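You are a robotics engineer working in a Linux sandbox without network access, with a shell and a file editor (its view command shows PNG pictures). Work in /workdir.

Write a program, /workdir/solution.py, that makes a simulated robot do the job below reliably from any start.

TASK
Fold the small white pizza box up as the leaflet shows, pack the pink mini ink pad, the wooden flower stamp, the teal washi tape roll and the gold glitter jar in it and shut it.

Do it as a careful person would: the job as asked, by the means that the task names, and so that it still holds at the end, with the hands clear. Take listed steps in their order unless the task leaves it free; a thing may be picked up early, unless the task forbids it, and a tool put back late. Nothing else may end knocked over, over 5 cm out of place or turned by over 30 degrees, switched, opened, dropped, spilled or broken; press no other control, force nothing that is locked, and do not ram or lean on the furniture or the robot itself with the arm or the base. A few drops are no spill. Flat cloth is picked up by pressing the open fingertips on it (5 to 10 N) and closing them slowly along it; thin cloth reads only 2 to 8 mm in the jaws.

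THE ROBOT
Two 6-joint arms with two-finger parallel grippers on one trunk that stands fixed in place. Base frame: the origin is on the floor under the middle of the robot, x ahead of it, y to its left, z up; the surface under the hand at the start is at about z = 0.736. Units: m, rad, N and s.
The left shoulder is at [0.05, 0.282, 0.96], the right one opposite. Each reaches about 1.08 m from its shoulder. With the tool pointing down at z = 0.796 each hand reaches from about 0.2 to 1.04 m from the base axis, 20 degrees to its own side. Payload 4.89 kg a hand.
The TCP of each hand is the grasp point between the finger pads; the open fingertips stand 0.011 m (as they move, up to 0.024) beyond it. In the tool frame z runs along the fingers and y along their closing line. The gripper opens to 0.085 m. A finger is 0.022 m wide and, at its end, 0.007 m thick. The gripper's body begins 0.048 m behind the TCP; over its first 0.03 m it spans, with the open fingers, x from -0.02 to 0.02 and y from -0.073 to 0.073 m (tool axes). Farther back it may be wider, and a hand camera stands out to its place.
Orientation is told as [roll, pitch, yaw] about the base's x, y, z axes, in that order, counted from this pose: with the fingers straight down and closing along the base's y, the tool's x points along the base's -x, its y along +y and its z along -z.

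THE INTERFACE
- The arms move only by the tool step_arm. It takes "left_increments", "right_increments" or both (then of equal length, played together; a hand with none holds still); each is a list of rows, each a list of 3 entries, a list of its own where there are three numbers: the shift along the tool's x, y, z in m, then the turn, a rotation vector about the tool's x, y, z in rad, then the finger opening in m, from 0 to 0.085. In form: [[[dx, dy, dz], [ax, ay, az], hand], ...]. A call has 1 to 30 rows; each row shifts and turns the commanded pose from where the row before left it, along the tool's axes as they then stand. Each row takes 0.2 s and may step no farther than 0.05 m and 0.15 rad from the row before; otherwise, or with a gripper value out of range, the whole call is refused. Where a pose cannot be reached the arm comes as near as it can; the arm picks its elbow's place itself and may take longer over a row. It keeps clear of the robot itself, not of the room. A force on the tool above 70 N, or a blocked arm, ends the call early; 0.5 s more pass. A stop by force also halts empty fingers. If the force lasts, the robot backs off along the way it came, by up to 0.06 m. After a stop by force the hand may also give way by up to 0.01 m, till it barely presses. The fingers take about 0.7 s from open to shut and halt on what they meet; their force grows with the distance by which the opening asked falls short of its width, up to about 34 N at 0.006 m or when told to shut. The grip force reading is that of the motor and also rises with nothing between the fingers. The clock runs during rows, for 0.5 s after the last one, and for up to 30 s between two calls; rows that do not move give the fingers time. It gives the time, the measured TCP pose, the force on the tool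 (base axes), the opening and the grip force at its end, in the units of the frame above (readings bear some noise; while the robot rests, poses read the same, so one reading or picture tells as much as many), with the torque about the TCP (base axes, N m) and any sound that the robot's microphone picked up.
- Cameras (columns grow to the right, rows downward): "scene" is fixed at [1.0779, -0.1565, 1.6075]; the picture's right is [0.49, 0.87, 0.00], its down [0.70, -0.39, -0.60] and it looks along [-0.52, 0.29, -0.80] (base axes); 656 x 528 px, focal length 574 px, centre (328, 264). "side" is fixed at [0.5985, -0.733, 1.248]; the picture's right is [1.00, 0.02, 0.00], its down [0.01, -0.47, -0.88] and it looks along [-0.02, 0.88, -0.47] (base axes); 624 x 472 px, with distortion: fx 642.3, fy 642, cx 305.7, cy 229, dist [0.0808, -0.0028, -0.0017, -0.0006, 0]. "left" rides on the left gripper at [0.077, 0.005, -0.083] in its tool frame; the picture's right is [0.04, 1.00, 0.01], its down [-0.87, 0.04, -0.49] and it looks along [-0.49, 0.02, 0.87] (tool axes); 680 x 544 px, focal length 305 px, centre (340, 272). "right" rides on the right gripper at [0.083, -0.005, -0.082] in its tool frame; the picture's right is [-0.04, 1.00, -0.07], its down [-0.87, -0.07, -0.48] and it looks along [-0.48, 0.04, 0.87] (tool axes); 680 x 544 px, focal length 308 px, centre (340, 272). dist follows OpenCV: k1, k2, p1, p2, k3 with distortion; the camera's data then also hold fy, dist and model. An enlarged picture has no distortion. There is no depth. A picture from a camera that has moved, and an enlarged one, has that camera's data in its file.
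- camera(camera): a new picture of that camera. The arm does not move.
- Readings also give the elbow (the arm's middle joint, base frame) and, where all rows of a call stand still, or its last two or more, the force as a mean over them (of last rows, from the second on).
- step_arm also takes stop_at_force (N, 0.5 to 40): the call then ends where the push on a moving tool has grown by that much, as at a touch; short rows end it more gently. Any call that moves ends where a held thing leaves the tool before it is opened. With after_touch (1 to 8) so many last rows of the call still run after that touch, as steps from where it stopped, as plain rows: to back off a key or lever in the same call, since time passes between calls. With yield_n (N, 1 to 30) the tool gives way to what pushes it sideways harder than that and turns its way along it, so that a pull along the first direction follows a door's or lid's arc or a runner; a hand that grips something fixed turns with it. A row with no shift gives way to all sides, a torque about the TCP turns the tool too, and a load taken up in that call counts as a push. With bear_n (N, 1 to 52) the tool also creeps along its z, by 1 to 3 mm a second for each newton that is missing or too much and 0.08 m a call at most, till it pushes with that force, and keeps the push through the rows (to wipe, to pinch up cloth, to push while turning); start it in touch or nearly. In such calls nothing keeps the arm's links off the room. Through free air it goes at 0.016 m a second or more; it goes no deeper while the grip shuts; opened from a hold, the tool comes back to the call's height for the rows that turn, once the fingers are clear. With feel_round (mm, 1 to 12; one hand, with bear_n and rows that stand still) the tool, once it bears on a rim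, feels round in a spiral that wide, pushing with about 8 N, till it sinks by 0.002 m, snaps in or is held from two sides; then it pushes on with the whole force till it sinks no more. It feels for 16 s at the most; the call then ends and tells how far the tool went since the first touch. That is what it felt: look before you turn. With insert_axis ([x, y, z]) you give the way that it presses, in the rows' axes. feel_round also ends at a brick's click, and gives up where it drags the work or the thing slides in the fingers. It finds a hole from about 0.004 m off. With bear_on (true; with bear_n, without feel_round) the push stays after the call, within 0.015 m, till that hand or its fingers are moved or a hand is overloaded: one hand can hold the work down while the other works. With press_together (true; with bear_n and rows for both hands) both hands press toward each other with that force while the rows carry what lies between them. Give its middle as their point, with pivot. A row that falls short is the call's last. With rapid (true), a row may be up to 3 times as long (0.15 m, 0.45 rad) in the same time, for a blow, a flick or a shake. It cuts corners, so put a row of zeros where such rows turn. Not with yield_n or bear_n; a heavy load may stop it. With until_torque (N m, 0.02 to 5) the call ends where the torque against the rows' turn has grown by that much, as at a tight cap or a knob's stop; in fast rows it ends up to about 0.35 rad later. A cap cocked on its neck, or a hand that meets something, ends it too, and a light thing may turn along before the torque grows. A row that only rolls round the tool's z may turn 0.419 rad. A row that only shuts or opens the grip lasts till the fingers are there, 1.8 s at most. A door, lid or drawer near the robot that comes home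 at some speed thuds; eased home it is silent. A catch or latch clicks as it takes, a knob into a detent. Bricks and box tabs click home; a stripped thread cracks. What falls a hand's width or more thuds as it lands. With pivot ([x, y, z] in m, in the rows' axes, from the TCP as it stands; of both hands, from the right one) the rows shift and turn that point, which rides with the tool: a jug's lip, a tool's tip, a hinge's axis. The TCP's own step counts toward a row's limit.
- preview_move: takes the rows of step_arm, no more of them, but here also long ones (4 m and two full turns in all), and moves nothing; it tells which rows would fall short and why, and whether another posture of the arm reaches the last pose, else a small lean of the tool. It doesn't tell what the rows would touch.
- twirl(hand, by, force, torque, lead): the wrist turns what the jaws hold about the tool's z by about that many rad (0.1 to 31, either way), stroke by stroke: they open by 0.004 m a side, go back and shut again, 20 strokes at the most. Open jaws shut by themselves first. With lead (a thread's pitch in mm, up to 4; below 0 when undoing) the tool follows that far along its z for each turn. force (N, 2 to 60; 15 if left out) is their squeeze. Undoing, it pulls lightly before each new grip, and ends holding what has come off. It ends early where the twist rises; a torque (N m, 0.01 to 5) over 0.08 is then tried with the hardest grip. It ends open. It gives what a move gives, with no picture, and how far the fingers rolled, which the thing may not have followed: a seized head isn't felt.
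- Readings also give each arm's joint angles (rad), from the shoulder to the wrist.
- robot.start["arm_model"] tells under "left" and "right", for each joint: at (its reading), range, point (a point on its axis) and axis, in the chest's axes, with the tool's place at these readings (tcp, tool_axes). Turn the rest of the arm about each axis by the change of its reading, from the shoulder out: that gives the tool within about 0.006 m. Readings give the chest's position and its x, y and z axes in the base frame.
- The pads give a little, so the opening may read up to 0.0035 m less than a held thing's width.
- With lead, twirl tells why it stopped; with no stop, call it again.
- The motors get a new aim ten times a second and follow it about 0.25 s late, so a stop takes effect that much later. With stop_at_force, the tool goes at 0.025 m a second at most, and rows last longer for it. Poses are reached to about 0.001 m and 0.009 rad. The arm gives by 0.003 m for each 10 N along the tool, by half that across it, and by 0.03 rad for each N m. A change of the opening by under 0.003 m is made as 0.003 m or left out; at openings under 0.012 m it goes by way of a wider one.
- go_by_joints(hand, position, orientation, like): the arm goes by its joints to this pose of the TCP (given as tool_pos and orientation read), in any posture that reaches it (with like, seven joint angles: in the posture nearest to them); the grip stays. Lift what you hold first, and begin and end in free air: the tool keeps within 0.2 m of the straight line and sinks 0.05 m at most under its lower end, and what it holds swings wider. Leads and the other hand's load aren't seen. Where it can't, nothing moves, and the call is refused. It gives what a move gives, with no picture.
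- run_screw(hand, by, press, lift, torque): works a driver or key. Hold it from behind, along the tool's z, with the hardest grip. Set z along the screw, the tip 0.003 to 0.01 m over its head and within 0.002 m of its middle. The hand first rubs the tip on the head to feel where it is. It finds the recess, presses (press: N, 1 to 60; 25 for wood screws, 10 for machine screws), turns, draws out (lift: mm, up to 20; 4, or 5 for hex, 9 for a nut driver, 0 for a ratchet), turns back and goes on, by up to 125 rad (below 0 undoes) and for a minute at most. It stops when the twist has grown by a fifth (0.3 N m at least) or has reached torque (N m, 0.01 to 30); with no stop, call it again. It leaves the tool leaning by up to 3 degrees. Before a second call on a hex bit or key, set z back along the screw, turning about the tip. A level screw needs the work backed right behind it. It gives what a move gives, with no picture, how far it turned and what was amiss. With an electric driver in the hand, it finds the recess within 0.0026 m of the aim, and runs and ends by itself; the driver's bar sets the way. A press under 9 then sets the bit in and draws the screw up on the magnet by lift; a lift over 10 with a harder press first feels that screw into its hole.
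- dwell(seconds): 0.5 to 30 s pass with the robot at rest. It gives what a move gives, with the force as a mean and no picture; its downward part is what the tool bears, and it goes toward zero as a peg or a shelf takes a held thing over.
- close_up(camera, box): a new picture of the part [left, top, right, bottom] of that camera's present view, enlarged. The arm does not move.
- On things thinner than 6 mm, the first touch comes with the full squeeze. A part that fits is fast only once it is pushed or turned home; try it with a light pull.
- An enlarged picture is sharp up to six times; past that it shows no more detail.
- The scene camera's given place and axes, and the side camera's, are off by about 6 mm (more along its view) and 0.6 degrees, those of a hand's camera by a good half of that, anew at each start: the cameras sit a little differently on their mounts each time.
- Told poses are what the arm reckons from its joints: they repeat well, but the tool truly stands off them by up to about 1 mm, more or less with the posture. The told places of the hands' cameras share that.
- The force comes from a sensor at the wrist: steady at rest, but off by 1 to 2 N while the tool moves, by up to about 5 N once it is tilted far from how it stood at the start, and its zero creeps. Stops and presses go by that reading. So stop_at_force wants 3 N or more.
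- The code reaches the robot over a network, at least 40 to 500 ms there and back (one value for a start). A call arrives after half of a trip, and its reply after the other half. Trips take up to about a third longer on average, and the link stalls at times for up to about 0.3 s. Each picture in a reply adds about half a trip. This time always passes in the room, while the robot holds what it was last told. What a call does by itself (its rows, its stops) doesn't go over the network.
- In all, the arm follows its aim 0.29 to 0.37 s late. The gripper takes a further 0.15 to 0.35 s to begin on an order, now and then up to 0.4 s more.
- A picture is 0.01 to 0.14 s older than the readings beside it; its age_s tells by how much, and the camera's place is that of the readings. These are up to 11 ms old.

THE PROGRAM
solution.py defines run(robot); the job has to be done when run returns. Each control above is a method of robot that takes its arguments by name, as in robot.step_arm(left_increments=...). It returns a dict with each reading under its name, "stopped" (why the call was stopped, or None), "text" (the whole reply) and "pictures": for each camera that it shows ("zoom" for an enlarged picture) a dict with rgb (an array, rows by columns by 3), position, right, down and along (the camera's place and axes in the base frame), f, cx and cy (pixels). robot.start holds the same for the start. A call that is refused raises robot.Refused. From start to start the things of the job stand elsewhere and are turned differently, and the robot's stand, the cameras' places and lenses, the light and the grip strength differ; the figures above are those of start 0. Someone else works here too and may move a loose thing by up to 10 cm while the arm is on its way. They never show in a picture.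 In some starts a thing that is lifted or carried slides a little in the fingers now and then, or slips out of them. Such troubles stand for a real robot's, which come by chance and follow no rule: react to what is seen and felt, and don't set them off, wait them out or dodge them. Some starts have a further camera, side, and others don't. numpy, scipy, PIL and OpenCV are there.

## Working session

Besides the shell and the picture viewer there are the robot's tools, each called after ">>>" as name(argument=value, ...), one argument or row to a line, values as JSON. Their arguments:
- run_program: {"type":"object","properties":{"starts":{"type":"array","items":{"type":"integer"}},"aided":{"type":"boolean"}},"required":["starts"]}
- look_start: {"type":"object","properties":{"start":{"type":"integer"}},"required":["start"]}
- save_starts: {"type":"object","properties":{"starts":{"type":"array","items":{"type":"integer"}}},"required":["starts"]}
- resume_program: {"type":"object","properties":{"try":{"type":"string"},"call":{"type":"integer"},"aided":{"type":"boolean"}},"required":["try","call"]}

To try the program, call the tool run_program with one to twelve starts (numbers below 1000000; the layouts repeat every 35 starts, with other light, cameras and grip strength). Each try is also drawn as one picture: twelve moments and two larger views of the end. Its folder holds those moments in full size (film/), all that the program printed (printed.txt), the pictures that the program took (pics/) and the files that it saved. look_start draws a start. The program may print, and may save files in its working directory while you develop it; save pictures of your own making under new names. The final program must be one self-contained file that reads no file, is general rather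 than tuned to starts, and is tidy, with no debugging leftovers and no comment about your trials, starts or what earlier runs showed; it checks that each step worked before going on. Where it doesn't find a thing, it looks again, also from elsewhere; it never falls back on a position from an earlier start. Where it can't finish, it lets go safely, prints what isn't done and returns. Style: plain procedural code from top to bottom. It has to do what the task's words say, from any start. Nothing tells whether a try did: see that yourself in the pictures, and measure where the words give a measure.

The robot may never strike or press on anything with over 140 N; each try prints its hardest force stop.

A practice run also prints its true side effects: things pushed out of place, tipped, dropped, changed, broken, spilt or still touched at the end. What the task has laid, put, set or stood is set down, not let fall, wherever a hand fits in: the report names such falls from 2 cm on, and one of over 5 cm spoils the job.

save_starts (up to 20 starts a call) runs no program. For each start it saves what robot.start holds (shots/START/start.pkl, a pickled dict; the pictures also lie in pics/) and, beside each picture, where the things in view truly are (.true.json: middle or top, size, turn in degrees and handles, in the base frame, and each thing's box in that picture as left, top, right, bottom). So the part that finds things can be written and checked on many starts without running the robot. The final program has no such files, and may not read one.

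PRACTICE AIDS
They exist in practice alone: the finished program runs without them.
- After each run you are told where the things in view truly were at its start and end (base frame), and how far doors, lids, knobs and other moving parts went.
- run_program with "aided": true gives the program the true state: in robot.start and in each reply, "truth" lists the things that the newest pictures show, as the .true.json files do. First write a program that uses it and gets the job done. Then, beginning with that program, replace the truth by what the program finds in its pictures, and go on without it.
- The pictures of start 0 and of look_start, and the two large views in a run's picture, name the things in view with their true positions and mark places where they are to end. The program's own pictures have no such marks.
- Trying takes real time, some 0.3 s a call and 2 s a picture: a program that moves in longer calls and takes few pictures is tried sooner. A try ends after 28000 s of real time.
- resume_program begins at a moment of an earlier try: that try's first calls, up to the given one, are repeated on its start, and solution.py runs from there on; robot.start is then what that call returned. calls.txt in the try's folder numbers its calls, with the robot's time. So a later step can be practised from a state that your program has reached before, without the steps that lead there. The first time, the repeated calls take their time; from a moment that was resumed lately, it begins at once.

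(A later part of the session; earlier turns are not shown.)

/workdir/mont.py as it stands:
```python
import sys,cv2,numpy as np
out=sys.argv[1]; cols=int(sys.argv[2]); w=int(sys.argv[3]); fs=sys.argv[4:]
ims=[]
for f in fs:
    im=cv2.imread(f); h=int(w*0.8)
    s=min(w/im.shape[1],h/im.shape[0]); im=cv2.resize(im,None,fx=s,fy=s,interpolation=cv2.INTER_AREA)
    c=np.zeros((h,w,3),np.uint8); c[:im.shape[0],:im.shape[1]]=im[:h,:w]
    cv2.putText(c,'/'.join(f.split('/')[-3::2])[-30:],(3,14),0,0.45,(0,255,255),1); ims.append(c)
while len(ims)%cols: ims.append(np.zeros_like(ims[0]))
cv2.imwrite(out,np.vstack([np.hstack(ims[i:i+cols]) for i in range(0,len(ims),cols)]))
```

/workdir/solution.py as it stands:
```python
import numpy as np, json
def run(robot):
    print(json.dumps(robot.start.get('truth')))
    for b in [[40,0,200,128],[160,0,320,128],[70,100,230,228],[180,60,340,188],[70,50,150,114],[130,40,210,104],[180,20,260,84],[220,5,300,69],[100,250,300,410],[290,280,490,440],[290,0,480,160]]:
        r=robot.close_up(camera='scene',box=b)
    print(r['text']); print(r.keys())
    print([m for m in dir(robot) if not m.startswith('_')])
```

View /workdir/tmp/a.png

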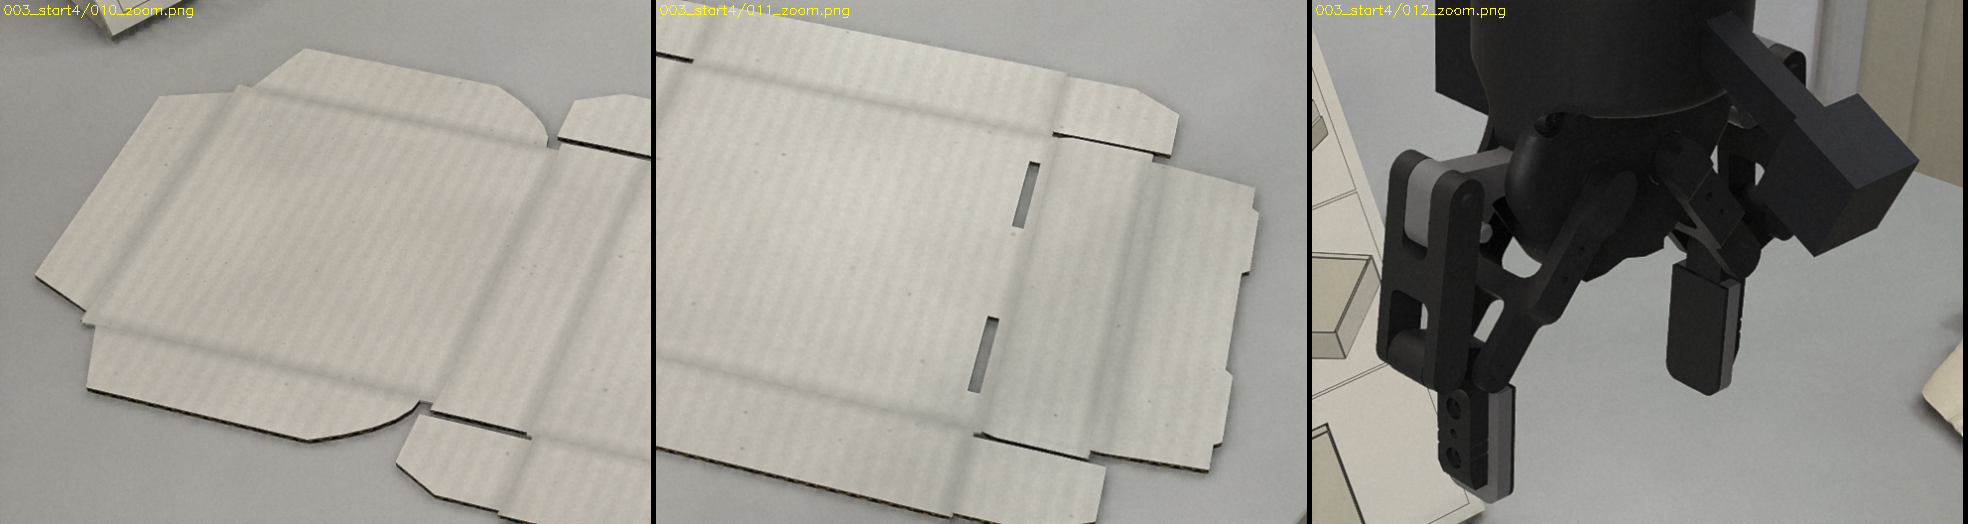

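```bash
mkdir -p /workdir/dev && cd /workdir && cat > dev/lib0.py <<'E'
import numpy as np, json, time, cv2
from scipy.spatial.transform import Rotation as Rot
np.set_printoptions(precision=4, suppress=True, linewidth=200)
R0 = np.diag([-1.0, 1.0, -1.0])
S = {}
HANDS = ('left', 'right')
def rx(a): return Rot.from_rotvec([np.radians(a), 0, 0]).as_matrix()
def ry(a): return Rot.from_rotvec([0, np.radians(a), 0]).as_matrix()
def rz(a): return Rot.from_rotvec([0, 0, np.radians(a)]).as_matrix()
def meas(h):
    r = S['r']
    return np.array(r[h + '_tool_pos']), Rot.from_euler('xyz', r[h + '_orientation']).as_matrix() @ R0
def force(h): return np.array(S['r'][h + '_ft_force'])
def init(robot):
    S['robot'] = robot; S['r'] = robot.start; S['T'] = {}
    note(robot.start)
    if 'left_tool_pos' not in robot.start: S['r'] = robot.dwell(seconds=0.5)
    for h in HANDS:
        p, R = meas(h); S[h] = [p, R, min(0.085, max(0,S['r'][h + '_grip_width']))]
def note(r):
    for t in r.get('truth') or []: S['T'][t['name'].replace('small white pizza ', '').replace('box ', '')] = t
def rows_for(cur, tgt, n):
    p, R, g = cur; rv = Rot.from_matrix(R.T @ tgt[1]).as_rotvec() / n; dp = (tgt[0] - p) / n; out = []
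    for i in range(n):
        out.append([list(map(float, R.T @ dp)), list(map(float, rv)), float(tgt[2])]); R = R @ Rot.from_rotvec(rv).as_matrix()
    return out
def go(left=None, right=None, v=0.04, w=0.14, wait=0, **kw):
    """each hand: list of (p,R,g) waypoints"""
    paths = {h: (p if isinstance(p, list) else [p]) for h, p in (('left', left), ('right', right)) if p is not None}
    m = max(map(len, paths.values())); rows = {h: [] for h in paths}
    for i in range(m):
        tg = {}; n = 1
        for h, P in paths.items():
            t = list(P[min(i, len(P) - 1)]) + [None] * 2
            t = [S[h][k] if t[k] is None else t[k] for k in range(3)]; t[0] = np.array(t[0], float); tg[h] = t
            n = max(n, int(np.ceil(np.linalg.norm(t[0] - S[h][0]) / v)), int(np.ceil(Rot.from_matrix(S[h][1].T @ t[1]).magnitude() / w)))
        for h in paths: rows[h] += rows_for(S[h], tg[h], n); S[h] = tg[h]
    for h in paths: rows[h] += [[[0, 0, 0], [0, 0, 0], float(S[h][2])]] * wait
    N = len(next(iter(rows.values())))
    for i in range(0, N, 30):
        r = S['robot'].step_arm(**{h + '_increments': rows[h][i:i + 30] for h in paths}, **kw); S['r'] = r; note(r)
        if r['stopped']:
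            if 'stop_at_force' not in kw: print('STOPPED', r['stopped'])
            for h in paths: S[h][:2] = meas(h)
            break
    return r
def cam(c):
    r = S['robot'].camera(camera=c); note(r); return r['pictures'][c]
def proj(pic, P):
    d = np.asarray(P) - pic['position']; z = d @ pic['along']
    return np.stack([pic['cx'] + pic['f'] * (d @ pic['right']) / z, pic['cy'] + pic['f'] * (d @ pic['down']) / z], -1)
PIV = {'left side': (-76.5, 0), 'right side': (76.5, 0), 'left back ear': (-96.75, 78.2), 'right back ear': (96.75, 78.2), 'left front ear': (-96.75, -78.2), 'right front ear': (96.75, -78.2), 'back wall': (0, 81.6), 'front wall': (0, -81.6), 'wall top': (0, -120.7), 'inner wall': (0, -127.3), 'lid': (0, 120.7), 'lid flap': (0, 273.7), 'left lid wing': (-72.35, 197.3), 'right lid wing': (72.35, 197.3)}
def true_box(flat=True):
    T = S['T']; a = [(0, 0)]; b = [T['box']['centre'][:2]]
    for n, p in PIV.items():
        if n in T and (flat or n in ('left side', 'right side', 'back wall', 'front wall')): a.append(p); b.append(T[n]['pivot'][:2])
    a = np.array(a) / 1000; b = np.array(b); A = a - a.mean(0); B = b - b.mean(0)
    yaw = np.degrees(np.arctan2((A[:, 0] * B[:, 1] - A[:, 1] * B[:, 0]).sum(), (A * B).sum()))
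    return b.mean(0) - rz(yaw)[:2, :2] @ a.mean(0), yaw
def angles(): return {n: t['now'] for n, t in S['T'].items() if 'now' in t and abs(t['now']) > 0.4}
E
cat > dev/e1.py <<'E'
def run(robot):
    init(robot)
    t0=time.time()
    r=go(right=([0.5,-0.3,0.80],R0,0.0))
    print(r['text'],list(r),list(r['pictures']), time.time()-t0)
    print(S['right'][0],meas('right'))
    for name,R,g in [('v',R0,0.0),('v',R0,0.02),('v',R0,0.05),('v',R0,0.085),('rx15',rx(15)@R0,0.0),('rx30',rx(30)@R0,0.0),('rx45',rx(45)@R0,0.0),('ry15',ry(15)@R0,0.0),('ry30',ry(30)@R0,0.0),('ry45',ry(45)@R0,0.0)]:
        go(right=([0.5,-0.3,0.768],R,g),wait=4)
        r=go(right=([0.5,-0.3,0.73],R,g),v=0.0013,stop_at_force=4)
        p=meas('right')[0];f=force('right')
        r2=go(right=(p-[0,0,0.002],),wait=3)
        print(name,g,p,f,'|',meas('right')[0],force('right'),r2['right_ft_torque'],r2['right_grip_width'],r['stopped'])
        go(right=([0.5,-0.3,0.775],))
    print(r['text']);print(time.time()-t0)
E
cat dev/lib0.py dev/e1.py > solution.py
```

```text
(no output)
```

>>> run_program(
  starts=[0],
  aided=true,
)

```text
start 0: the program ran to its end; ended at 71 s after 41 calls; force stops 0; side effects: none; picture: runs/004_start0/film.png
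truly, at the start (base frame, m): small white pizza box middle [0.529, 0.179, 0.737], turned -103.0 degrees; pink mini ink pad middle [0.54, -0.125, 0.755], turned -128.0 degrees; small white pizza box inside top [0.531, 0.179, 0.738], turned -103.0 degrees; wooden flower stamp middle [0.573, -0.053, 0.756], turned -129.0 degrees; teal washi tape roll middle [0.61, -0.187, 0.753], turned 85.0 degrees; gold glitter jar middle [0.651, -0.105, 0.757], turned -58.0 degrees; small white pizza box left side middle [0.55, 0.273, 0.737], turned to 0.0 degrees (shut 90.0, open 0.0); small white pizza box left back ear middle [0.648, 0.25, 0.737], turned to 0.0 degrees (shut 90.0, open 0.0); small white pizza box back wall middle [0.628, 0.157, 0.737], turned to -0.0 degrees (shut 90.0, open 0.0); small white pizza box left front ear middle [0.451, 0.296, 0.737], turned to 0.0 degrees (shut 90.0, open 0.0); small white pizza box front wall middle [0.43, 0.202, 0.737], turned to -0.0 degrees (shut 90.0, open 0.0); small white pizza box wall top middle [0.408, 0.207, 0.737], turned to 0.0 degrees (shut 90.0, open 0.0); small white pizza box right side middle [0.508, 0.086, 0.737], turned to 0.0 degrees (shut 90.0, open 0.0); small white pizza box left lid wing middle [0.743, 0.219, 0.737], turned to 0.0 degrees (shut 90.0, open 0.0); small white pizza box right back ear middle [0.606, 0.064, 0.737], turned to 0.0 degrees (shut 90.0, open 0.0); small white pizza box lid middle [0.721, 0.135, 0.737], turned to 0.0 degrees (shut 90.0, open 0.0)
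truly, at the end (base frame, m): small white pizza box middle [0.529, 0.179, 0.737], turned -103.0 degrees; pink mini ink pad middle [0.54, -0.125, 0.755], turned -128.0 degrees; small white pizza box inside top [0.531, 0.179, 0.738], turned -103.0 degrees; wooden flower stamp middle [0.573, -0.053, 0.756], turned -129.0 degrees; teal washi tape roll middle [0.61, -0.187, 0.753], turned 85.0 degrees; gold glitter jar middle [0.651, -0.105, 0.757], turned -58.0 degrees; small goods board middle [0.596, -0.11, 0.74], turned 77.0 degrees; small white pizza box left side middle [0.55, 0.273, 0.737], turned to 0.0 degrees (shut 90.0, open 0.0); small white pizza box left back ear middle [0.648, 0.25, 0.737], turned to 0.0 degrees (shut 90.0, open 0.0); small white pizza box back wall middle [0.628, 0.157, 0.737], turned to -0.0 degrees (shut 90.0, open 0.0); small white pizza box left front ear middle [0.451, 0.296, 0.737], turned to 0.0 degrees (shut 90.0, open 0.0); small white pizza box front wall middle [0.43, 0.202, 0.737], turned to -0.0 degrees (shut 90.0, open 0.0); small white pizza box wall top middle [0.408, 0.207, 0.737], turned to 0.0 degrees (shut 90.0, open 0.0); small white pizza box right side middle [0.508, 0.086, 0.737], turned to 0.0 degrees (shut 90.0, open 0.0); small white pizza box left lid wing middle [0.743, 0.219, 0.737], turned to 0.0 degrees (shut 90.0, open 0.0); small white pizza box right back ear middle [0.606, 0.064, 0.737], turned to 0.0 degrees (shut 90.0, open 0.0)
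truly, parts that move: small white pizza box left side turns from 90 (shut) to 0 (open) degrees: 0 at the start, 0 to 0 on the way, 0 at the end; small white pizza box left back ear turns from 90 (shut) to 0 (open) degrees: 0 at the start, 0 to 0 on the way, 0 at the end; small white pizza box back wall turns from 90 (shut) to 0 (open) degrees: -0 at the start, -0 to -0 on the way, -0 at the end; small white pizza box left front ear turns from 90 (shut) to 0 (open) degrees: 0 at the start, 0 to 0 on the way, 0 at the end; small white pizza box front wall turns from 90 (shut) to 0 (open) degrees: -0 at the start, -0 to -0 on the way, -0 at the end; small white pizza box wall top turns from 90 (shut) to 0 (open) degrees: 0 at the start, 0 to 0 on the way, 0 at the end; small white pizza box right side turns from 90 (shut) to 0 (open) degrees: 0 at the start, 0 to 0 on the way, 0 at the end; small white pizza box left lid wing turns from 90 (shut) to 0 (open) degrees: 0 at the start, 0 to 0 on the way, 0 at the end
 the tool changed by as much as was asked; the commanded pose now lies on the row's line, as far along as the tool got
rx30 0.0 [ 0.4997 -0.2995  0.7583] [-0.3  0.4  2.1] | [ 0.4997 -0.2996  0.7582] [-1.5  0.6  7.9] [-0.07, -0.05, -0.02] 0.0 stopped in row 10 (right hand): the force on the tool changed by as much as was asked; the commanded pose now lies on the row's line, as far along as the tool got
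rx45 0.0 [ 0.5003 -0.2995  0.7557] [-0.7  1.   2.2] | [ 0.5003 -0.2996  0.7556] [-1.6  1.4  8.8] [-0.13, -0.06, -0.07] 0.0 stopped in row 12 (right hand): the force on the tool changed by as much as was asked; the commanded pose now lies on the row's line, as far along as the tool got
ry15 0.0 [ 0.5001 -0.3002  0.7615] [-0.4  1.1  1.1] | [ 0.5001 -0.3001  0.7614] [-1.7  0.8  6.7] [-0.14, -0.04, 0.06] 0.0 stopped in row 7 (right hand): the force on the tool changed by as much as was asked; the commanded pose now lies on the row's line, as far along as the tool got
ry30 0.0 [ 0.4999 -0.3005  0.7617] [0.  2.2 2.1] | [ 0.4999 -0.3006  0.7617] [-1.6  2.   7.6] [-0.27, -0.06, 0.17] 0.0 stopped in row 7 (right hand): the force on the tool changed by as much as was asked; the commanded pose now lies on the row's line, as far along as the tool got
ry45 0.0 [ 0.4998 -0.2997  0.7602] [-0.6  3.3  2.1] | [ 0.4998 -0.2997  0.7602] [-1.7  3.2  8.3] [-0.36, -0.17, 0.37] 0.0 stopped in row 8 (right hand): the force on the tool changed by as much as was asked; the commanded pose now lies on the row's line, as far along as the tool got
time: 68.2
left_tool_pos: [0.5713, 0.247, 1.0124]
left_orientation: [0.0, -0.002, 0.0]
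left_ft_force: [0.1, -0.4, -0.3]
left_ft_torque: [0.05, 0.01, -0.01]
left_grip_width: 0.0851
left_grasp_force: 0.1
left_joint angles: [0.075, 0.122, 0.0, 1.78, 1.904, 1.571, 0.075]
left_elbow: [0.111, 0.4088, 1.3821]
right_tool_pos: [0.4998, -0.2997, 0.7602]
right_orientation: [-0.003, 0.784, -0.004]
right_ft_force: [-0.6, 3.3, 2.1]
right_ft_torque: [-0.36, -0.21, 0.36]
right_grip_width: 0.0
right_grasp_force: 26.7
right_joint angles: [-0.023, 0.688, 0.0, 1.703, 1.606, 1.588, -0.014]
right_elbow: [0.33, -0.4191, 1.289]
right joints allow a turn about the tool's z of: [2.967, -2.967]
chest position: [-0.0, 0.0001, 0.9601]
chest axes: [[1.0, 0.0, 0.0], [0.0, 1.0, 0.0], [0.0, 0.0, 1.0]]
stopped in row 8 (right hand): the force on the tool changed by as much as was asked; the commanded pose now lies on the row's line, as far along as the tool got
39.08420181274414
```

```bash
cd /workdir; cat $(ls -d runs/* | tail -1)/printed.txt
```

```text
time: 2.3
left_tool_pos: [0.5713, 0.2471, 1.0124]
left_orientation: [0.0, -0.002, 0.0]
left_ft_force: [-0.1, -0.1, -0.2]
left_ft_torque: [0.01, -0.02, 0.01]
left_grip_width: 0.0851
left_grasp_force: 0.1
left_joint angles: [0.075, 0.122, 0.0, 1.78, 1.904, 1.571, 0.075]
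left_elbow: [0.111, 0.4088, 1.3821]
right_tool_pos: [0.4997, -0.2994, 0.7998]
right_orientation: [0.0, 0.002, 0.0]
right_ft_force: [0.1, 0.4, 0.3]
right_ft_torque: [-0.06, 0.0, 0.02]
right_grip_width: 0.0
right_grasp_force: 28.0
right_joint angles: [-0.031, 0.283, 0.0, 2.271, 2.55, 1.571, -0.031]
right_elbow: [0.179, -0.417, 1.368]
right joints allow a turn about the tool's z of: [2.967, -2.967]
chest position: [-0.0, 0.0001, 0.9601]
chest axes: [[1.0, 0.0, 0.0], [0.0, 1.0, 0.0], [0.0, 0.0, 1.0]] ['stopped', 'text', 'time', 'left_tool_pos', 'left_orientation', 'left_ft_force', 'left_ft_torque', 'left_grip_width', 'left_grasp_force', 'left_joint angles', 'left_elbow', 'right_tool_pos', 'right_orientation', 'right_ft_force', 'right_ft_torque', 'right_grip_width', 'right_grasp_force', 'right_joint angles', 'right_elbow', "right joints allow a turn about the tool's z of", 'chest position', 'chest axes', 'truth', 'pictures'] [] 1.1740741729736328
[ 0.5 -0.3  0.8] (array([ 0.4997, -0.2994,  0.7998]), array([[-1.   ,  0.   , -0.002],
       [ 0.   ,  1.   ,  0.   ],
       [ 0.002,  0.   , -1.   ]]))
v 0.0 [ 0.5003 -0.2996  0.7593] [-0.3 -0.1  0.7] | [ 0.5003 -0.2996  0.7592] [-1.4 -0.1  5.9] [-0.01, 0.02, 0.01] 0.0 stopped in row 9 (right hand): the force on the tool changed by as much as was asked; the commanded pose now lies on the row's line, as far along as the tool got
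v 0.02 [ 0.4995 -0.3006  0.7594] [-0.5 -0.5  1.8] | [ 0.4995 -0.3006  0.7593] [-1.9 -0.7  6.8] [0.1, -0.05, 0.01] 0.02 stopped in row 9 (right hand): the force on the tool changed by as much as was asked; the commanded pose now lies on the row's line, as far along as the tool got
v 0.05 [ 0.5006 -0.2998  0.7567] [ 0.2 -0.2  0.1] | [ 0.5007 -0.2998  0.7564] [-0.6 -0.3  5.3] [0.01, 0.11, -0.02] 0.0499 stopped in row 12 (right hand): the force on the tool changed by as much as was asked; the commanded pose now lies on the row's line, as far along as the tool got
v 0.085 [ 0.4997 -0.2999  0.7464] [0.1 0.1 1.1] | [ 0.4998 -0.2998  0.7461] [-1.1 -0.3  5.3] [0.08, -0.05, 0.04] 0.0856 stopped in row 18 (right hand): the force on the tool changed by as much as was asked; the commanded pose now lies on the row's line, as far along as the tool got
rx15 0.0 [ 0.5001 -0.3     0.7596] [-0.2 -0.6  2.1] | [ 0.5001 -0.2999  0.7595] [-1.2 -0.6  7.4] [0.06, 0.03, 0.0] 0.0 stopped in row 9 (right hand): the force on the tool changed by as much as was asked; the commanded pose now lies on the row's line, as far along as the tool got
rx30 0.0 [ 0.4997 -0.2995  0.7583] [-0.3  0.4  2.1] | [ 0.4997 -0.2996  0.7582] [-1.5  0.6  7.9] [-0.07, -0.05, -0.02] 0.0 stopped in row 10 (right hand): the force on the tool changed by as much as was asked; the commanded pose now lies on the row's line, as far along as the tool got
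rx45 0.0 [ 0.5003 -0.2995  0.7557] [-0.7  1.   2.2] | [ 0.5003 -0.2996  0.7556] [-1.6  1.4  8.8] [-0.13, -0.06, -0.07] 0.0 stopped in row 12 (right hand): the force on the tool changed by as much as was asked; the commanded pose now lies on the row's line, as far along as the tool got
ry15 0.0 [ 0.5001 -0.3002  0.7615] [-0.4  1.1  1.1] | [ 0.5001 -0.3001  0.7614] [-1.7  0.8  6.7] [-0.14, -0.04, 0.06] 0.0 stopped in row 7 (right hand): the force on the tool changed by as much as was asked; the commanded pose now lies on the row's line, as far along as the tool got
ry30 0.0 [ 0.4999 -0.3005  0.7617] [0.  2.2 2.1] | [ 0.4999 -0.3006  0.7617] [-1.6  2.   7.6] [-0.27, -0.06, 0.17] 0.0 stopped in row 7 (right hand): the force on the tool changed by as much as was asked; the commanded pose now lies on the row's line, as far along as the tool got
ry45 0.0 [ 0.4998 -0.2997  0.7602] [-0.6  3.3  2.1] | [ 0.4998 -0.2997  0.7602] [-1.7  3.2  8.3] [-0.36, -0.17, 0.37] 0.0 stopped in row 8 (right hand): the force on the tool changed by as much as was asked; the commanded pose now lies on the row's line, as far along as the tool got
time: 68.2
left_tool_pos: [0.5713, 0.247, 1.0124]
left_orientation: [0.0, -0.002, 0.0]
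left_ft_force: [0.1, -0.4, -0.3]
left_ft_torque: [0.05, 0.01, -0.01]
left_grip_width: 0.0851
left_grasp_force: 0.1
left_joint angles: [0.075, 0.122, 0.0, 1.78, 1.904, 1.571, 0.075]
left_elbow: [0.111, 0.4088, 1.3821]
right_tool_pos: [0.4998, -0.2997, 0.7602]
right_orientation: [-0.003, 0.784, -0.004]
right_ft_force: [-0.6, 3.3, 2.1]
right_ft_torque: [-0.36, -0.21, 0.36]
right_grip_width: 0.0
right_grasp_force: 26.7
right_joint angles: [-0.023, 0.688, 0.0, 1.703, 1.606, 1.588, -0.014]
right_elbow: [0.33, -0.4191, 1.289]
right joints allow a turn about the tool's z of: [2.967, -2.967]
chest position: [-0.0, 0.0001, 0.9601]
chest axes: [[1.0, 0.0, 0.0], [0.0, 1.0, 0.0], [0.0, 0.0, 1.0]]
stopped in row 8 (right hand): the force on the tool changed by as much as was asked; the commanded pose now lies on the row's line, as far along as the tool got
39.08420181274414
```

```bash
cd /workdir && cat >> dev/lib0.py <<'E'
def tipz(g): return float(np.interp(g, [0, 0.02, 0.035, 0.05, 0.07, 0.085], [0.024, 0.024, 0.023, 0.021, 0.0163, 0.011]))
def W(x, y, z): return S['o'] + rz(S['yaw']) @ np.array([x, y, z]) / 1000
def toB(p): return (np.asarray(p) - S['o']) @ rz(S['yaw']) * 1000
def TR(az, lean=0, roll=0):
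    """tool -x (face without camera) points along box azimuth az; lean>0: the tip points ahead (body behind)"""
    return rz(S['yaw'] + az) @ ry(-lean) @ rx(roll) @ R0
def at(P, R, g, off=(0, 0, 0)):
    return (W(*P) - R @ (np.array(off) / 1000 + [0, 0, tipz(g)]), R, g)
def tip(h, off=(0, 0, 0)):
    p, R = meas(h); return toB(p + R @ (np.array(off) / 1000 + [0, 0, tipz(S[h][2])]))
def FB(h): return (force(h) @ rz(S['yaw'])).round(1)
def zoom(c, P, half=0.12):
    pic = S['robot'].start['pictures'].get(c) if c in ('scene', 'side') else None
    pic = pic or S.get('pic' + c) or cam(c)
    if c in ('scene', 'side'): S['pic' + c] = pic
    u, v = proj(pic, P); s = half * pic['f'] / ((P - pic['position']) @ pic['along']); H, Wd = pic['rgb'].shape[:2]
    r = S['robot'].close_up(camera=c, box=[int(max(0, u - s)), int(max(0, v - .8 * s)), int(min(Wd, u + s)), int(min(H, v + .8 * s))]); note(r)
    return r['pictures']['zoom']
def rep(tag, *hs):
    print(tag, *[f'{h[0]} {tip(h).round(1)} F{FB(h)}' for h in hs], angles(), toB(S['T']['box']['centre']).round(0), S['T']['box']['yaw'])
E
cat > dev/e2.py <<'E'
def run(robot):
    init(robot)
    c,S['yaw']=true_box(); S['o']=np.r_[c,0.7354]
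    RL=TR(0,30); RR=TR(180)
    go(left=at((-40,0,40),RL,0.06,(11,0,0)),right=at((124,0,100),RR,0.0,(-11,0,0)))
    go(left=at((-40,0,8),RL,0.06,(11,0,0)),right=at((124,0,8),RR,0.0,(-11,0,0)))
    go(left=at((-40,0,-3),RL,0.06,(11,0,0)),right=at((124,0,0.5),RR,0.0,(-11,0,0)),v=0.003,wait=2)
    rep('hold','left','right')
    zoom('side',W(116,0,15),0.06); cam('left')
    go(right=at((114.5,0,0.5),RR,0.0,(-11,0,0)),v=0.002,wait=2)
    rep('push','right')
    for a in [5,10,20,30,45,60]:
        x=76.5+38*np.cos(np.radians(a)); z=0.5+38*np.sin(np.radians(a))
        go(right=at((x,0,min(z,22)),RR,0.0,(-11,0,0)),v=0.002,wait=2)
        rep(a,'right')
    zoom('side',W(100,0,15),0.12)
    for x in [78,95,70,95,60,95,50,95]:
        go(right=at((x,0,25),RR,0.0,(-11,0,0)),v=0.004,wait=2)
        rep(x,'right')
    for i in range(2):
        S['r']=robot.dwell(seconds=10); note(S['r']); rep('dw')
    zoom('scene',W(50,0,15),0.15)
E
cat dev/lib0.py dev/e2.py > solution.py
```

```text
(no output)
```

>>> run_program(
  starts=[0],
  aided=true,
)

```text
start 0: the program ran to its end; ended at 63 s after 24 calls; force stops 0; side effects: kit box is still touched; picture: runs/005_start0/film.png
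truly, at the start (base frame, m): small white pizza box middle [0.529, 0.179, 0.737], turned -103.0 degrees; pink mini ink pad middle [0.54, -0.125, 0.755], turned -128.0 degrees; small white pizza box inside top [0.531, 0.179, 0.738], turned -103.0 degrees; wooden flower stamp middle [0.573, -0.053, 0.756], turned -129.0 degrees; teal washi tape roll middle [0.61, -0.187, 0.753], turned 85.0 degrees; gold glitter jar middle [0.651, -0.105, 0.757], turned -58.0 degrees; small white pizza box left side middle [0.55, 0.273, 0.737], turned to 0.0 degrees (shut 90.0, open 0.0); small white pizza box left back ear middle [0.648, 0.25, 0.737], turned to 0.0 degrees (shut 90.0, open 0.0); small white pizza box back wall middle [0.628, 0.157, 0.737], turned to -0.0 degrees (shut 90.0, open 0.0); small white pizza box left front ear middle [0.451, 0.296, 0.737], turned to 0.0 degrees (shut 90.0, open 0.0); small white pizza box front wall middle [0.43, 0.202, 0.737], turned to -0.0 degrees (shut 90.0, open 0.0); small white pizza box wall top middle [0.408, 0.207, 0.737], turned to 0.0 degrees (shut 90.0, open 0.0); small white pizza box right side middle [0.508, 0.086, 0.737], turned to 0.0 degrees (shut 90.0, open 0.0); small white pizza box left lid wing middle [0.743, 0.219, 0.737], turned to 0.0 degrees (shut 90.0, open 0.0); small white pizza box right back ear middle [0.606, 0.064, 0.737], turned to 0.0 degrees (shut 90.0, open 0.0); small white pizza box lid middle [0.721, 0.135, 0.737], turned to 0.0 degrees (shut 90.0, open 0.0)
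truly, at the end (base frame, m): small white pizza box middle [0.529, 0.18, 0.737], turned -103.0 degrees; pink mini ink pad middle [0.54, -0.125, 0.755], turned -128.0 degrees; small white pizza box inside top [0.531, 0.179, 0.738], turned -103.0 degrees; wooden flower stamp middle [0.573, -0.053, 0.756], turned -129.0 degrees; teal washi tape roll middle [0.61, -0.187, 0.753], turned 85.0 degrees; gold glitter jar middle [0.651, -0.105, 0.757], turned -58.0 degrees; small white pizza box right side middle [0.508, 0.086, 0.737], turned to 1.3 degrees (shut 90.0, open 0.0); small white pizza box left side middle [0.55, 0.274, 0.737], turned to 0.0 degrees (shut 90.0, open 0.0); small white pizza box back wall middle [0.628, 0.157, 0.737], turned to 0.0 degrees (shut 90.0, open 0.0); small white pizza box right back ear middle [0.606, 0.064, 0.737], turned to 0.0 degrees (shut 90.0, open 0.0); small white pizza box front wall middle [0.43, 0.202, 0.737], turned to 0.0 degrees (shut 90.0, open 0.0); small white pizza box right front ear middle [0.408, 0.109, 0.737], turned to 0.0 degrees (shut 90.0, open 0.0); small white pizza box left back ear middle [0.648, 0.251, 0.737], turned to 0.0 degrees (shut 90.0, open 0.0); small white pizza box left front ear middle [0.45, 0.296, 0.737], turned to 0.0 degrees (shut 90.0, open 0.0); small white pizza box wall top middle [0.408, 0.207, 0.737], turned to -0.0 degrees (shut 90.0, open 0.0); small white pizza box inner wall middle [0.386, 0.212, 0.737], turned to -0.0 degrees (shut 90.0, open 0.0)
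truly, parts that move: small white pizza box left side turns from 90 (shut) to 0 (open) degrees: 0 at the start, 0 to 0 on the way, 0 at the end; small white pizza box left back ear turns from 90 (shut) to 0 (open) degrees: 0 at the start, 0 to 0 on the way, 0 at the end; small white pizza box back wall turns from 90 (shut) to 0 (open) degrees: -0 at the start, -0 to -0 on the way, 0 at the end; small white pizza box left front ear turns from 90 (shut) to 0 (open) degrees: 0 at the start, 0 to 0 on the way, 0 at the end; small white pizza box front wall turns from 90 (shut) to 0 (open) degrees: -0 at the start, -0 to -0 on the way, 0 at the end; small white pizza box wall top turns from 90 (shut) to 0 (open) degrees: 0 at the start, 0 to 0 on the way, -0 at the end; small white pizza box right side turns from 90 (shut) to 0 (open) degrees: 0 at the start, 0 to 1.4 on the way, 1.3 at the end; small white pizza box left lid wing turns from 90 (shut) to 0 (open) degrees: 0 at the start, 0 to 0 on the way, 0 at the end
hold l [-30.5   1.2   7.9] F[ 3.7 -0.8 15.6] r [135.    0.1   0.4] F[-0.1  0.1  0.9] {} [0. 0. 2.] -103.0
push r [126.5   0.    0.8] F[ 2.6 -0.4  0.4] {} [0. 0. 2.] -103.0
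5 r [125.6   0.3   4.2] F[ 0.3 -0.  -0.2] {'right side': 1.4} [-1. -0.  2.] -103.0
10 r [124.8   0.4   7.6] F[-0.1 -0.4 -0.1] {'right side': 1.4} [-1. -0.  2.] -103.0
20 r [123.3   0.2  13.8] F[ 0.5  0.1 -0.6] {'right side': 1.4} [-1. -0.  2.] -103.0
30 r [120.9   0.1  20.3] F[ 0.1 -0.2  0. ] {'right side': 1.4} [-1. -0.  2.] -103.0
45 r [114.8  -0.1  22.1] F[ 0.9  0.2 -0.2] {'right side': 1.4} [-1. -0.  2.] -103.0
60 r [106.6  -0.5  21.9] F[0.7 0.1 0. ] {'right side': 1.4} [-1. -0.  2.] -103.0
78 r [89.5 -0.4 25. ] F[0.2 0.3 0.2] {'right side': 1.4} [-1. -0.  2.] -103.0
95 r [105.9  -0.   25.3] F[ 0.2 -0.3  0.2] {'right side': 1.4} [-1. -0.  2.] -103.0
70 r [80.8 -0.1 25. ] F[ 0.2 -0.1  0.6] {'right side': 1.4} [-1. -0.  2.] -103.0
95 r [105.8  -0.4  25.1] F[-0.3  0.2  0.4] {'right side': 1.4} [-1. -0.  2.] -103.0
60 r [71.6 -0.1 25.2] F[ 0.7 -0.5 -0.3] {'right side': 1.4} [-1. -0.  2.] -103.0
95 r [106.6  -0.2  25.6] F[0.3 0.1 0.6] {'right side': 1.4} [-1. -0.  2.] -103.0
50 r [61.1  0.  25. ] F[0.5 0.1 0.3] {'right side': 1.4} [-1. -0.  2.] -103.0
95 r [106.1   0.3  25.5] F[ 0.2 -0.3  0. ] {'right side': 1.4} [-1. -0.  2.] -103.0
dw {'right side': 1.4} [-1. -0.  2.] -103.0
dw {'right side': 1.3} [-1. -0.  2.] -103.0
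```

```bash
cd /workdir && cat > v.sh <<'E'
#!/bin/bash
# montage of the pictures taken in the last (or given) run
d=${3:-$(ls -d runs/* | tail -1)}
python3 mont.py tmp/a.png ${1:-3} ${2:-600} $(ls $d/pics/*.png | grep -v /000_)
E
chmod +x v.sh; ./v.sh
```

```text
(no output)
```

View /workdir/tmp/a.png

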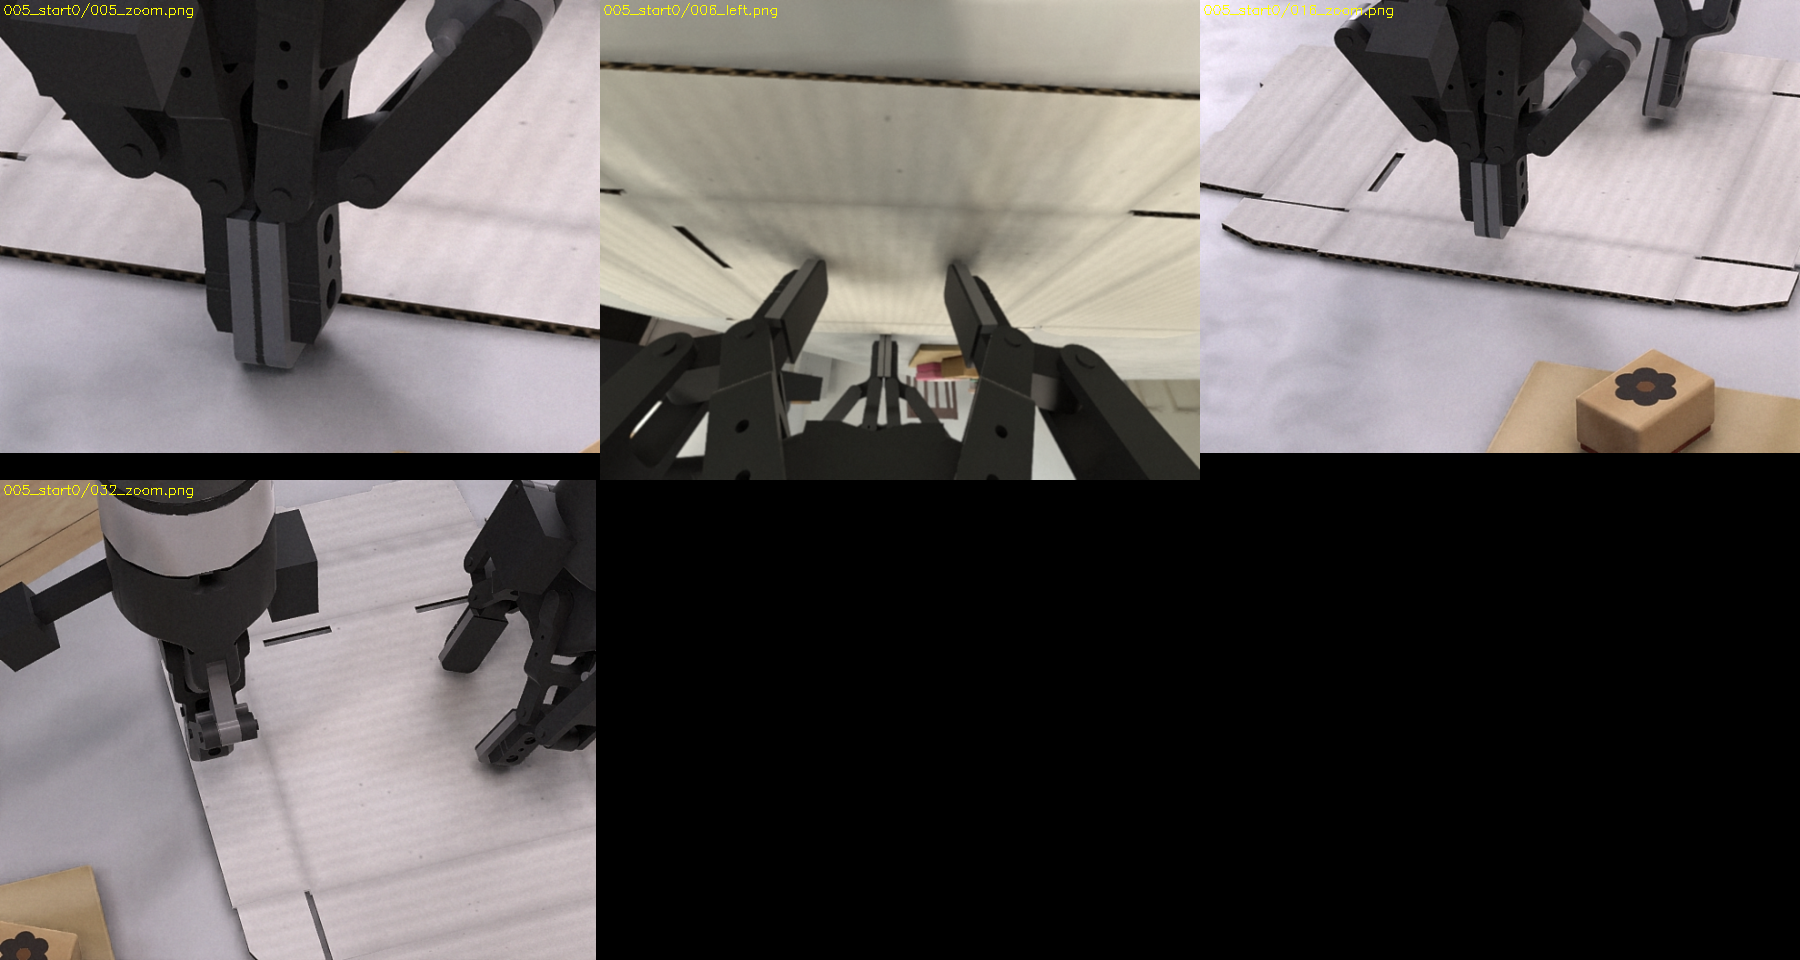

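```bash
cd /workdir && cat > dev/e2.py <<'E'
def run(robot):
    init(robot)
    c,S['yaw']=true_box(); S['o']=np.r_[c,0.7354]
    RL=TR(0,30); RR=TR(180)
    go(left=at((-40,0,40),RL,0.06,(11,0,0)),right=at((124,0,100),RR,0.0,(-11,0,0)))
    go(left=at((-40,0,8),RL,0.06,(11,0,0)),right=at((124,0,8),RR,0.0,(-11,0,0)))
    go(left=at((-40,0,-4),RL,0.06,(11,0,0)),right=at((124,0,0.3),RR,0.0,(-11,0,0)),v=0.003,wait=2)
    rep('hold','left','right')
    for x in [115,113,111]:
        go(right=at((x,0,0.3),RR,0.0,(-11,0,0)),v=0.002,wait=2)
        rep('push','right','left')
    for a in [3,6,10,20,30,45,60]:
        x=76.5+34.5*np.cos(np.radians(a)); z=0.3+38*np.sin(np.radians(a))
        go(right=at((x,0,min(z,22)),RR,0.0,(-11,0,0)),v=0.002,wait=2)
        rep(a,'right')
    for x in [78,95,70,95,60,95,50,95]:
        go(right=at((x,0,25),RR,0.0,(-11,0,0)),v=0.004,wait=2)
        rep(x,'right')
    for i in range(2):
        S['r']=robot.dwell(seconds=10); note(S['r']); rep('dw')
    zoom('scene',W(50,0,15),0.15)
E
cat dev/lib0.py dev/e2.py > solution.py
```

```text
(no output)
```

>>> run_program(
  starts=[0],
  aided=true,
)

```text
start 0: the program ran to its end; ended at 67 s after 24 calls; force stops 0; side effects: kit box is still touched; picture: runs/006_start0/film.png
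truly, at the start (base frame, m): small white pizza box middle [0.529, 0.179, 0.737], turned -103.0 degrees; pink mini ink pad middle [0.54, -0.125, 0.755], turned -128.0 degrees; small white pizza box inside top [0.531, 0.179, 0.738], turned -103.0 degrees; wooden flower stamp middle [0.573, -0.053, 0.756], turned -129.0 degrees; teal washi tape roll middle [0.61, -0.187, 0.753], turned 85.0 degrees; gold glitter jar middle [0.651, -0.105, 0.757], turned -58.0 degrees; small white pizza box left side middle [0.55, 0.273, 0.737], turned to 0.0 degrees (shut 90.0, open 0.0); small white pizza box left back ear middle [0.648, 0.25, 0.737], turned to 0.0 degrees (shut 90.0, open 0.0); small white pizza box back wall middle [0.628, 0.157, 0.737], turned to -0.0 degrees (shut 90.0, open 0.0); small white pizza box left front ear middle [0.451, 0.296, 0.737], turned to 0.0 degrees (shut 90.0, open 0.0); small white pizza box front wall middle [0.43, 0.202, 0.737], turned to -0.0 degrees (shut 90.0, open 0.0); small white pizza box wall top middle [0.408, 0.207, 0.737], turned to 0.0 degrees (shut 90.0, open 0.0); small white pizza box right side middle [0.508, 0.086, 0.737], turned to 0.0 degrees (shut 90.0, open 0.0); small white pizza box left lid wing middle [0.743, 0.219, 0.737], turned to 0.0 degrees (shut 90.0, open 0.0); small white pizza box right back ear middle [0.606, 0.064, 0.737], turned to 0.0 degrees (shut 90.0, open 0.0); small white pizza box lid middle [0.721, 0.135, 0.737], turned to 0.0 degrees (shut 90.0, open 0.0)
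truly, at the end (base frame, m): small white pizza box middle [0.53, 0.181, 0.737], turned -103.0 degrees; pink mini ink pad middle [0.54, -0.125, 0.755], turned -128.0 degrees; small white pizza box inside top [0.532, 0.18, 0.738], turned -103.0 degrees; wooden flower stamp middle [0.573, -0.053, 0.756], turned -129.0 degrees; teal washi tape roll middle [0.61, -0.187, 0.753], turned 85.0 degrees; gold glitter jar middle [0.651, -0.105, 0.757], turned -58.0 degrees; small white pizza box right side middle [0.509, 0.087, 0.737], turned to 0.2 degrees (shut 90.0, open 0.0); small white pizza box left side middle [0.551, 0.275, 0.737], turned to 0.0 degrees (shut 90.0, open 0.0); small white pizza box back wall middle [0.629, 0.158, 0.737], turned to 0.0 degrees (shut 90.0, open 0.0); small white pizza box front wall middle [0.431, 0.203, 0.737], turned to 0.0 degrees (shut 90.0, open 0.0); small white pizza box right front ear middle [0.409, 0.11, 0.737], turned to 0.0 degrees (shut 90.0, open 0.0); small white pizza box right back ear middle [0.607, 0.065, 0.737], turned to 0.0 degrees (shut 90.0, open 0.0); small white pizza box left back ear middle [0.649, 0.252, 0.737], turned to 0.0 degrees (shut 90.0, open 0.0); small white pizza box left front ear middle [0.451, 0.297, 0.737], turned to 0.0 degrees (shut 90.0, open 0.0); small white pizza box wall top middle [0.409, 0.208, 0.737], turned to -0.0 degrees (shut 90.0, open 0.0); small white pizza box inner wall middle [0.387, 0.213, 0.737], turned to -0.0 degrees (shut 90.0, open 0.0)
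truly, parts that move: small white pizza box left side turns from 90 (shut) to 0 (open) degrees: 0 at the start, 0 to 0 on the way, 0 at the end; small white pizza box left back ear turns from 90 (shut) to 0 (open) degrees: 0 at the start, 0 to 0 on the way, 0 at the end; small white pizza box back wall turns from 90 (shut) to 0 (open) degrees: -0 at the start, -0 to -0 on the way, 0 at the end; small white pizza box left front ear turns from 90 (shut) to 0 (open) degrees: 0 at the start, 0 to 0 on the way, 0 at the end; small white pizza box front wall turns from 90 (shut) to 0 (open) degrees: -0 at the start, -0 to -0 on the way, 0 at the end; small white pizza box wall top turns from 90 (shut) to 0 (open) degrees: 0 at the start, 0 to 0 on the way, -0 at the end; small white pizza box right side turns from 90 (shut) to 0 (open) degrees: 0 at the start, 0 to 7.2 on the way, 0.2 at the end; small white pizza box left lid wing turns from 90 (shut) to 0 (open) degrees: 0 at the start, 0 to 0 on the way, 0 at the end
hold l [-30.6   0.5   8.2] F[ 2.1 -2.5 18.9] r [135.1  -0.1   0.8] F[0.2 0.1 1.3] {} [0. 0. 2.] -103.0
push r [126.4  -0.5   0.7] F[ 0.9 -0.3 -0.2] l [-30.6   0.6   8.2] F[ 2.7 -2.1 19. ] {} [0. 0. 2.] -103.0
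push r [126.2  -0.4   0.8] F[ 5.6 -0.9  0.6] l [-30.6   0.8   8.2] F[ 2.1 -2.1 18.7] {} [0. 0. 2.] -103.0
push r [124.8   0.    0.7] F[ 9.2 -0.2  1.6] l [-31.9   1.1   7.8] F[-0.9 -1.3 17.9] {} [-2.  1.  2.] -103.0
3 r [124.8  -0.1   1.8] F[ 9.6  0.5 -0.4] {'right side': 1.6} [-2.  1.  2.] -103.0
6 r [124.6   0.2   3.8] F[ 9.2  0.1 -1.5] {'right side': 4.6} [-2.  1.  2.] -103.0
10 r [124.   -0.2   5.5] F[ 8.4  0.7 -1.8] {'right side': 7.2} [-2.  1.  2.] -103.0
20 r [119.7  -0.5  13.9] F[ 0.4  0.2 -0.4] {} [-2.  1.  2.] -103.0
30 r [117.6  -0.3  19.4] F[-0.1  0.1 -0.6] {} [-2.  1.  2.] -103.0
45 r [112.1  -0.4  22.2] F[0.  0.  0.3] {} [-2.  1.  2.] -103.0
60 r [105.    0.1  23. ] F[ 0.1 -0.3  0.1] {} [-2.  1.  2.] -103.0
78 r [89.5  0.  25.9] F[ 0.8 -0.   0.4] {} [-2.  1.  2.] -103.0
95 r [106.5   0.1  25.8] F[0.2 0.  0.6] {} [-2.  1.  2.] -103.0
70 r [81.7 -0.2 25.4] F[ 0.8 -0.3  0.6] {} [-2.  1.  2.] -103.0
95 r [105.9  -0.4  25.8] F[-0.  -0.3  0. ] {} [-2.  1.  2.] -103.0
60 r [71.5 -0.2 25.6] F[ 0.7 -0.5 -0.2] {} [-2.  1.  2.] -103.0
95 r [105.9  -0.1  26. ] F[-0.1 -0.5  0.1] {} [-2.  1.  2.] -103.0
50 r [60.9  0.3 25.4] F[0.1 0.  0.8] {} [-2.  1.  2.] -103.0
95 r [106.3  -0.2  25.6] F[ 0.4 -0.4  0.3] {} [-2.  1.  2.] -103.0
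dw {} [-2.  1.  2.] -103.0
dw {} [-2.  1.  2.] -103.0
```

```bash
cd /workdir && cat > dev/e2.py <<'E'
def run(robot):
    init(robot)
    c,S['yaw']=true_box(); S['o']=np.r_[c,0.7354]
    RL=TR(0,30); RR=TR(180)
    go(left=at((-40,0,40),RL,0.06,(11,0,0)),right=at((124,0,100),RR,0.0,(-11,0,0)))
    go(left=at((-40,0,8),RL,0.06,(11,0,0)),right=at((124,0,8),RR,0.0,(-11,0,0)),wait=3)
    f0=FB('right')
    go(left=at((-40,0,-5),RL,0.06,(11,0,0)),right=at((124,0,-0.3),RR,0.0,(-11,0,0)),v=0.003,wait=2)
    rep('hold','left','right')
    go(right=at((110,0,-0.3),RR,0.0,(-11,0,0)),v=0.002,wait=2)
    for a in [0,3,6,9,12,15,18,21,24,28,32,36,40,45,50,60]:
        x=74.5+35.5*np.cos(np.radians(a))+1.5*np.sin(np.radians(a)); z=1.5-1.5*np.cos(np.radians(a))+35.5*np.sin(np.radians(a))
        go(right=at((x,0,z),RR,0.0,(-11,0,0)),v=0.002,wait=3)
        th=S['T']['right side']['now']; f=FB('right')-f0; t=np.radians(th)
        print(a,th,tip('right',(-11,0,0)).round(1),f,'rad %.1f tan %.1f'%(f[0]*np.cos(t)+f[2]*np.sin(t),f[0]*np.sin(t)-f[2]*np.cos(t)),S['T']['box']['tilt'],S['T']['right side']['pivot'][2])
        if a in(9,15): zoom('side',W(116,0,15),0.06); cam('left')
        if a>9 and th<2: break
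E
cat dev/lib0.py dev/e2.py > solution.py
```

```text
(no output)
```

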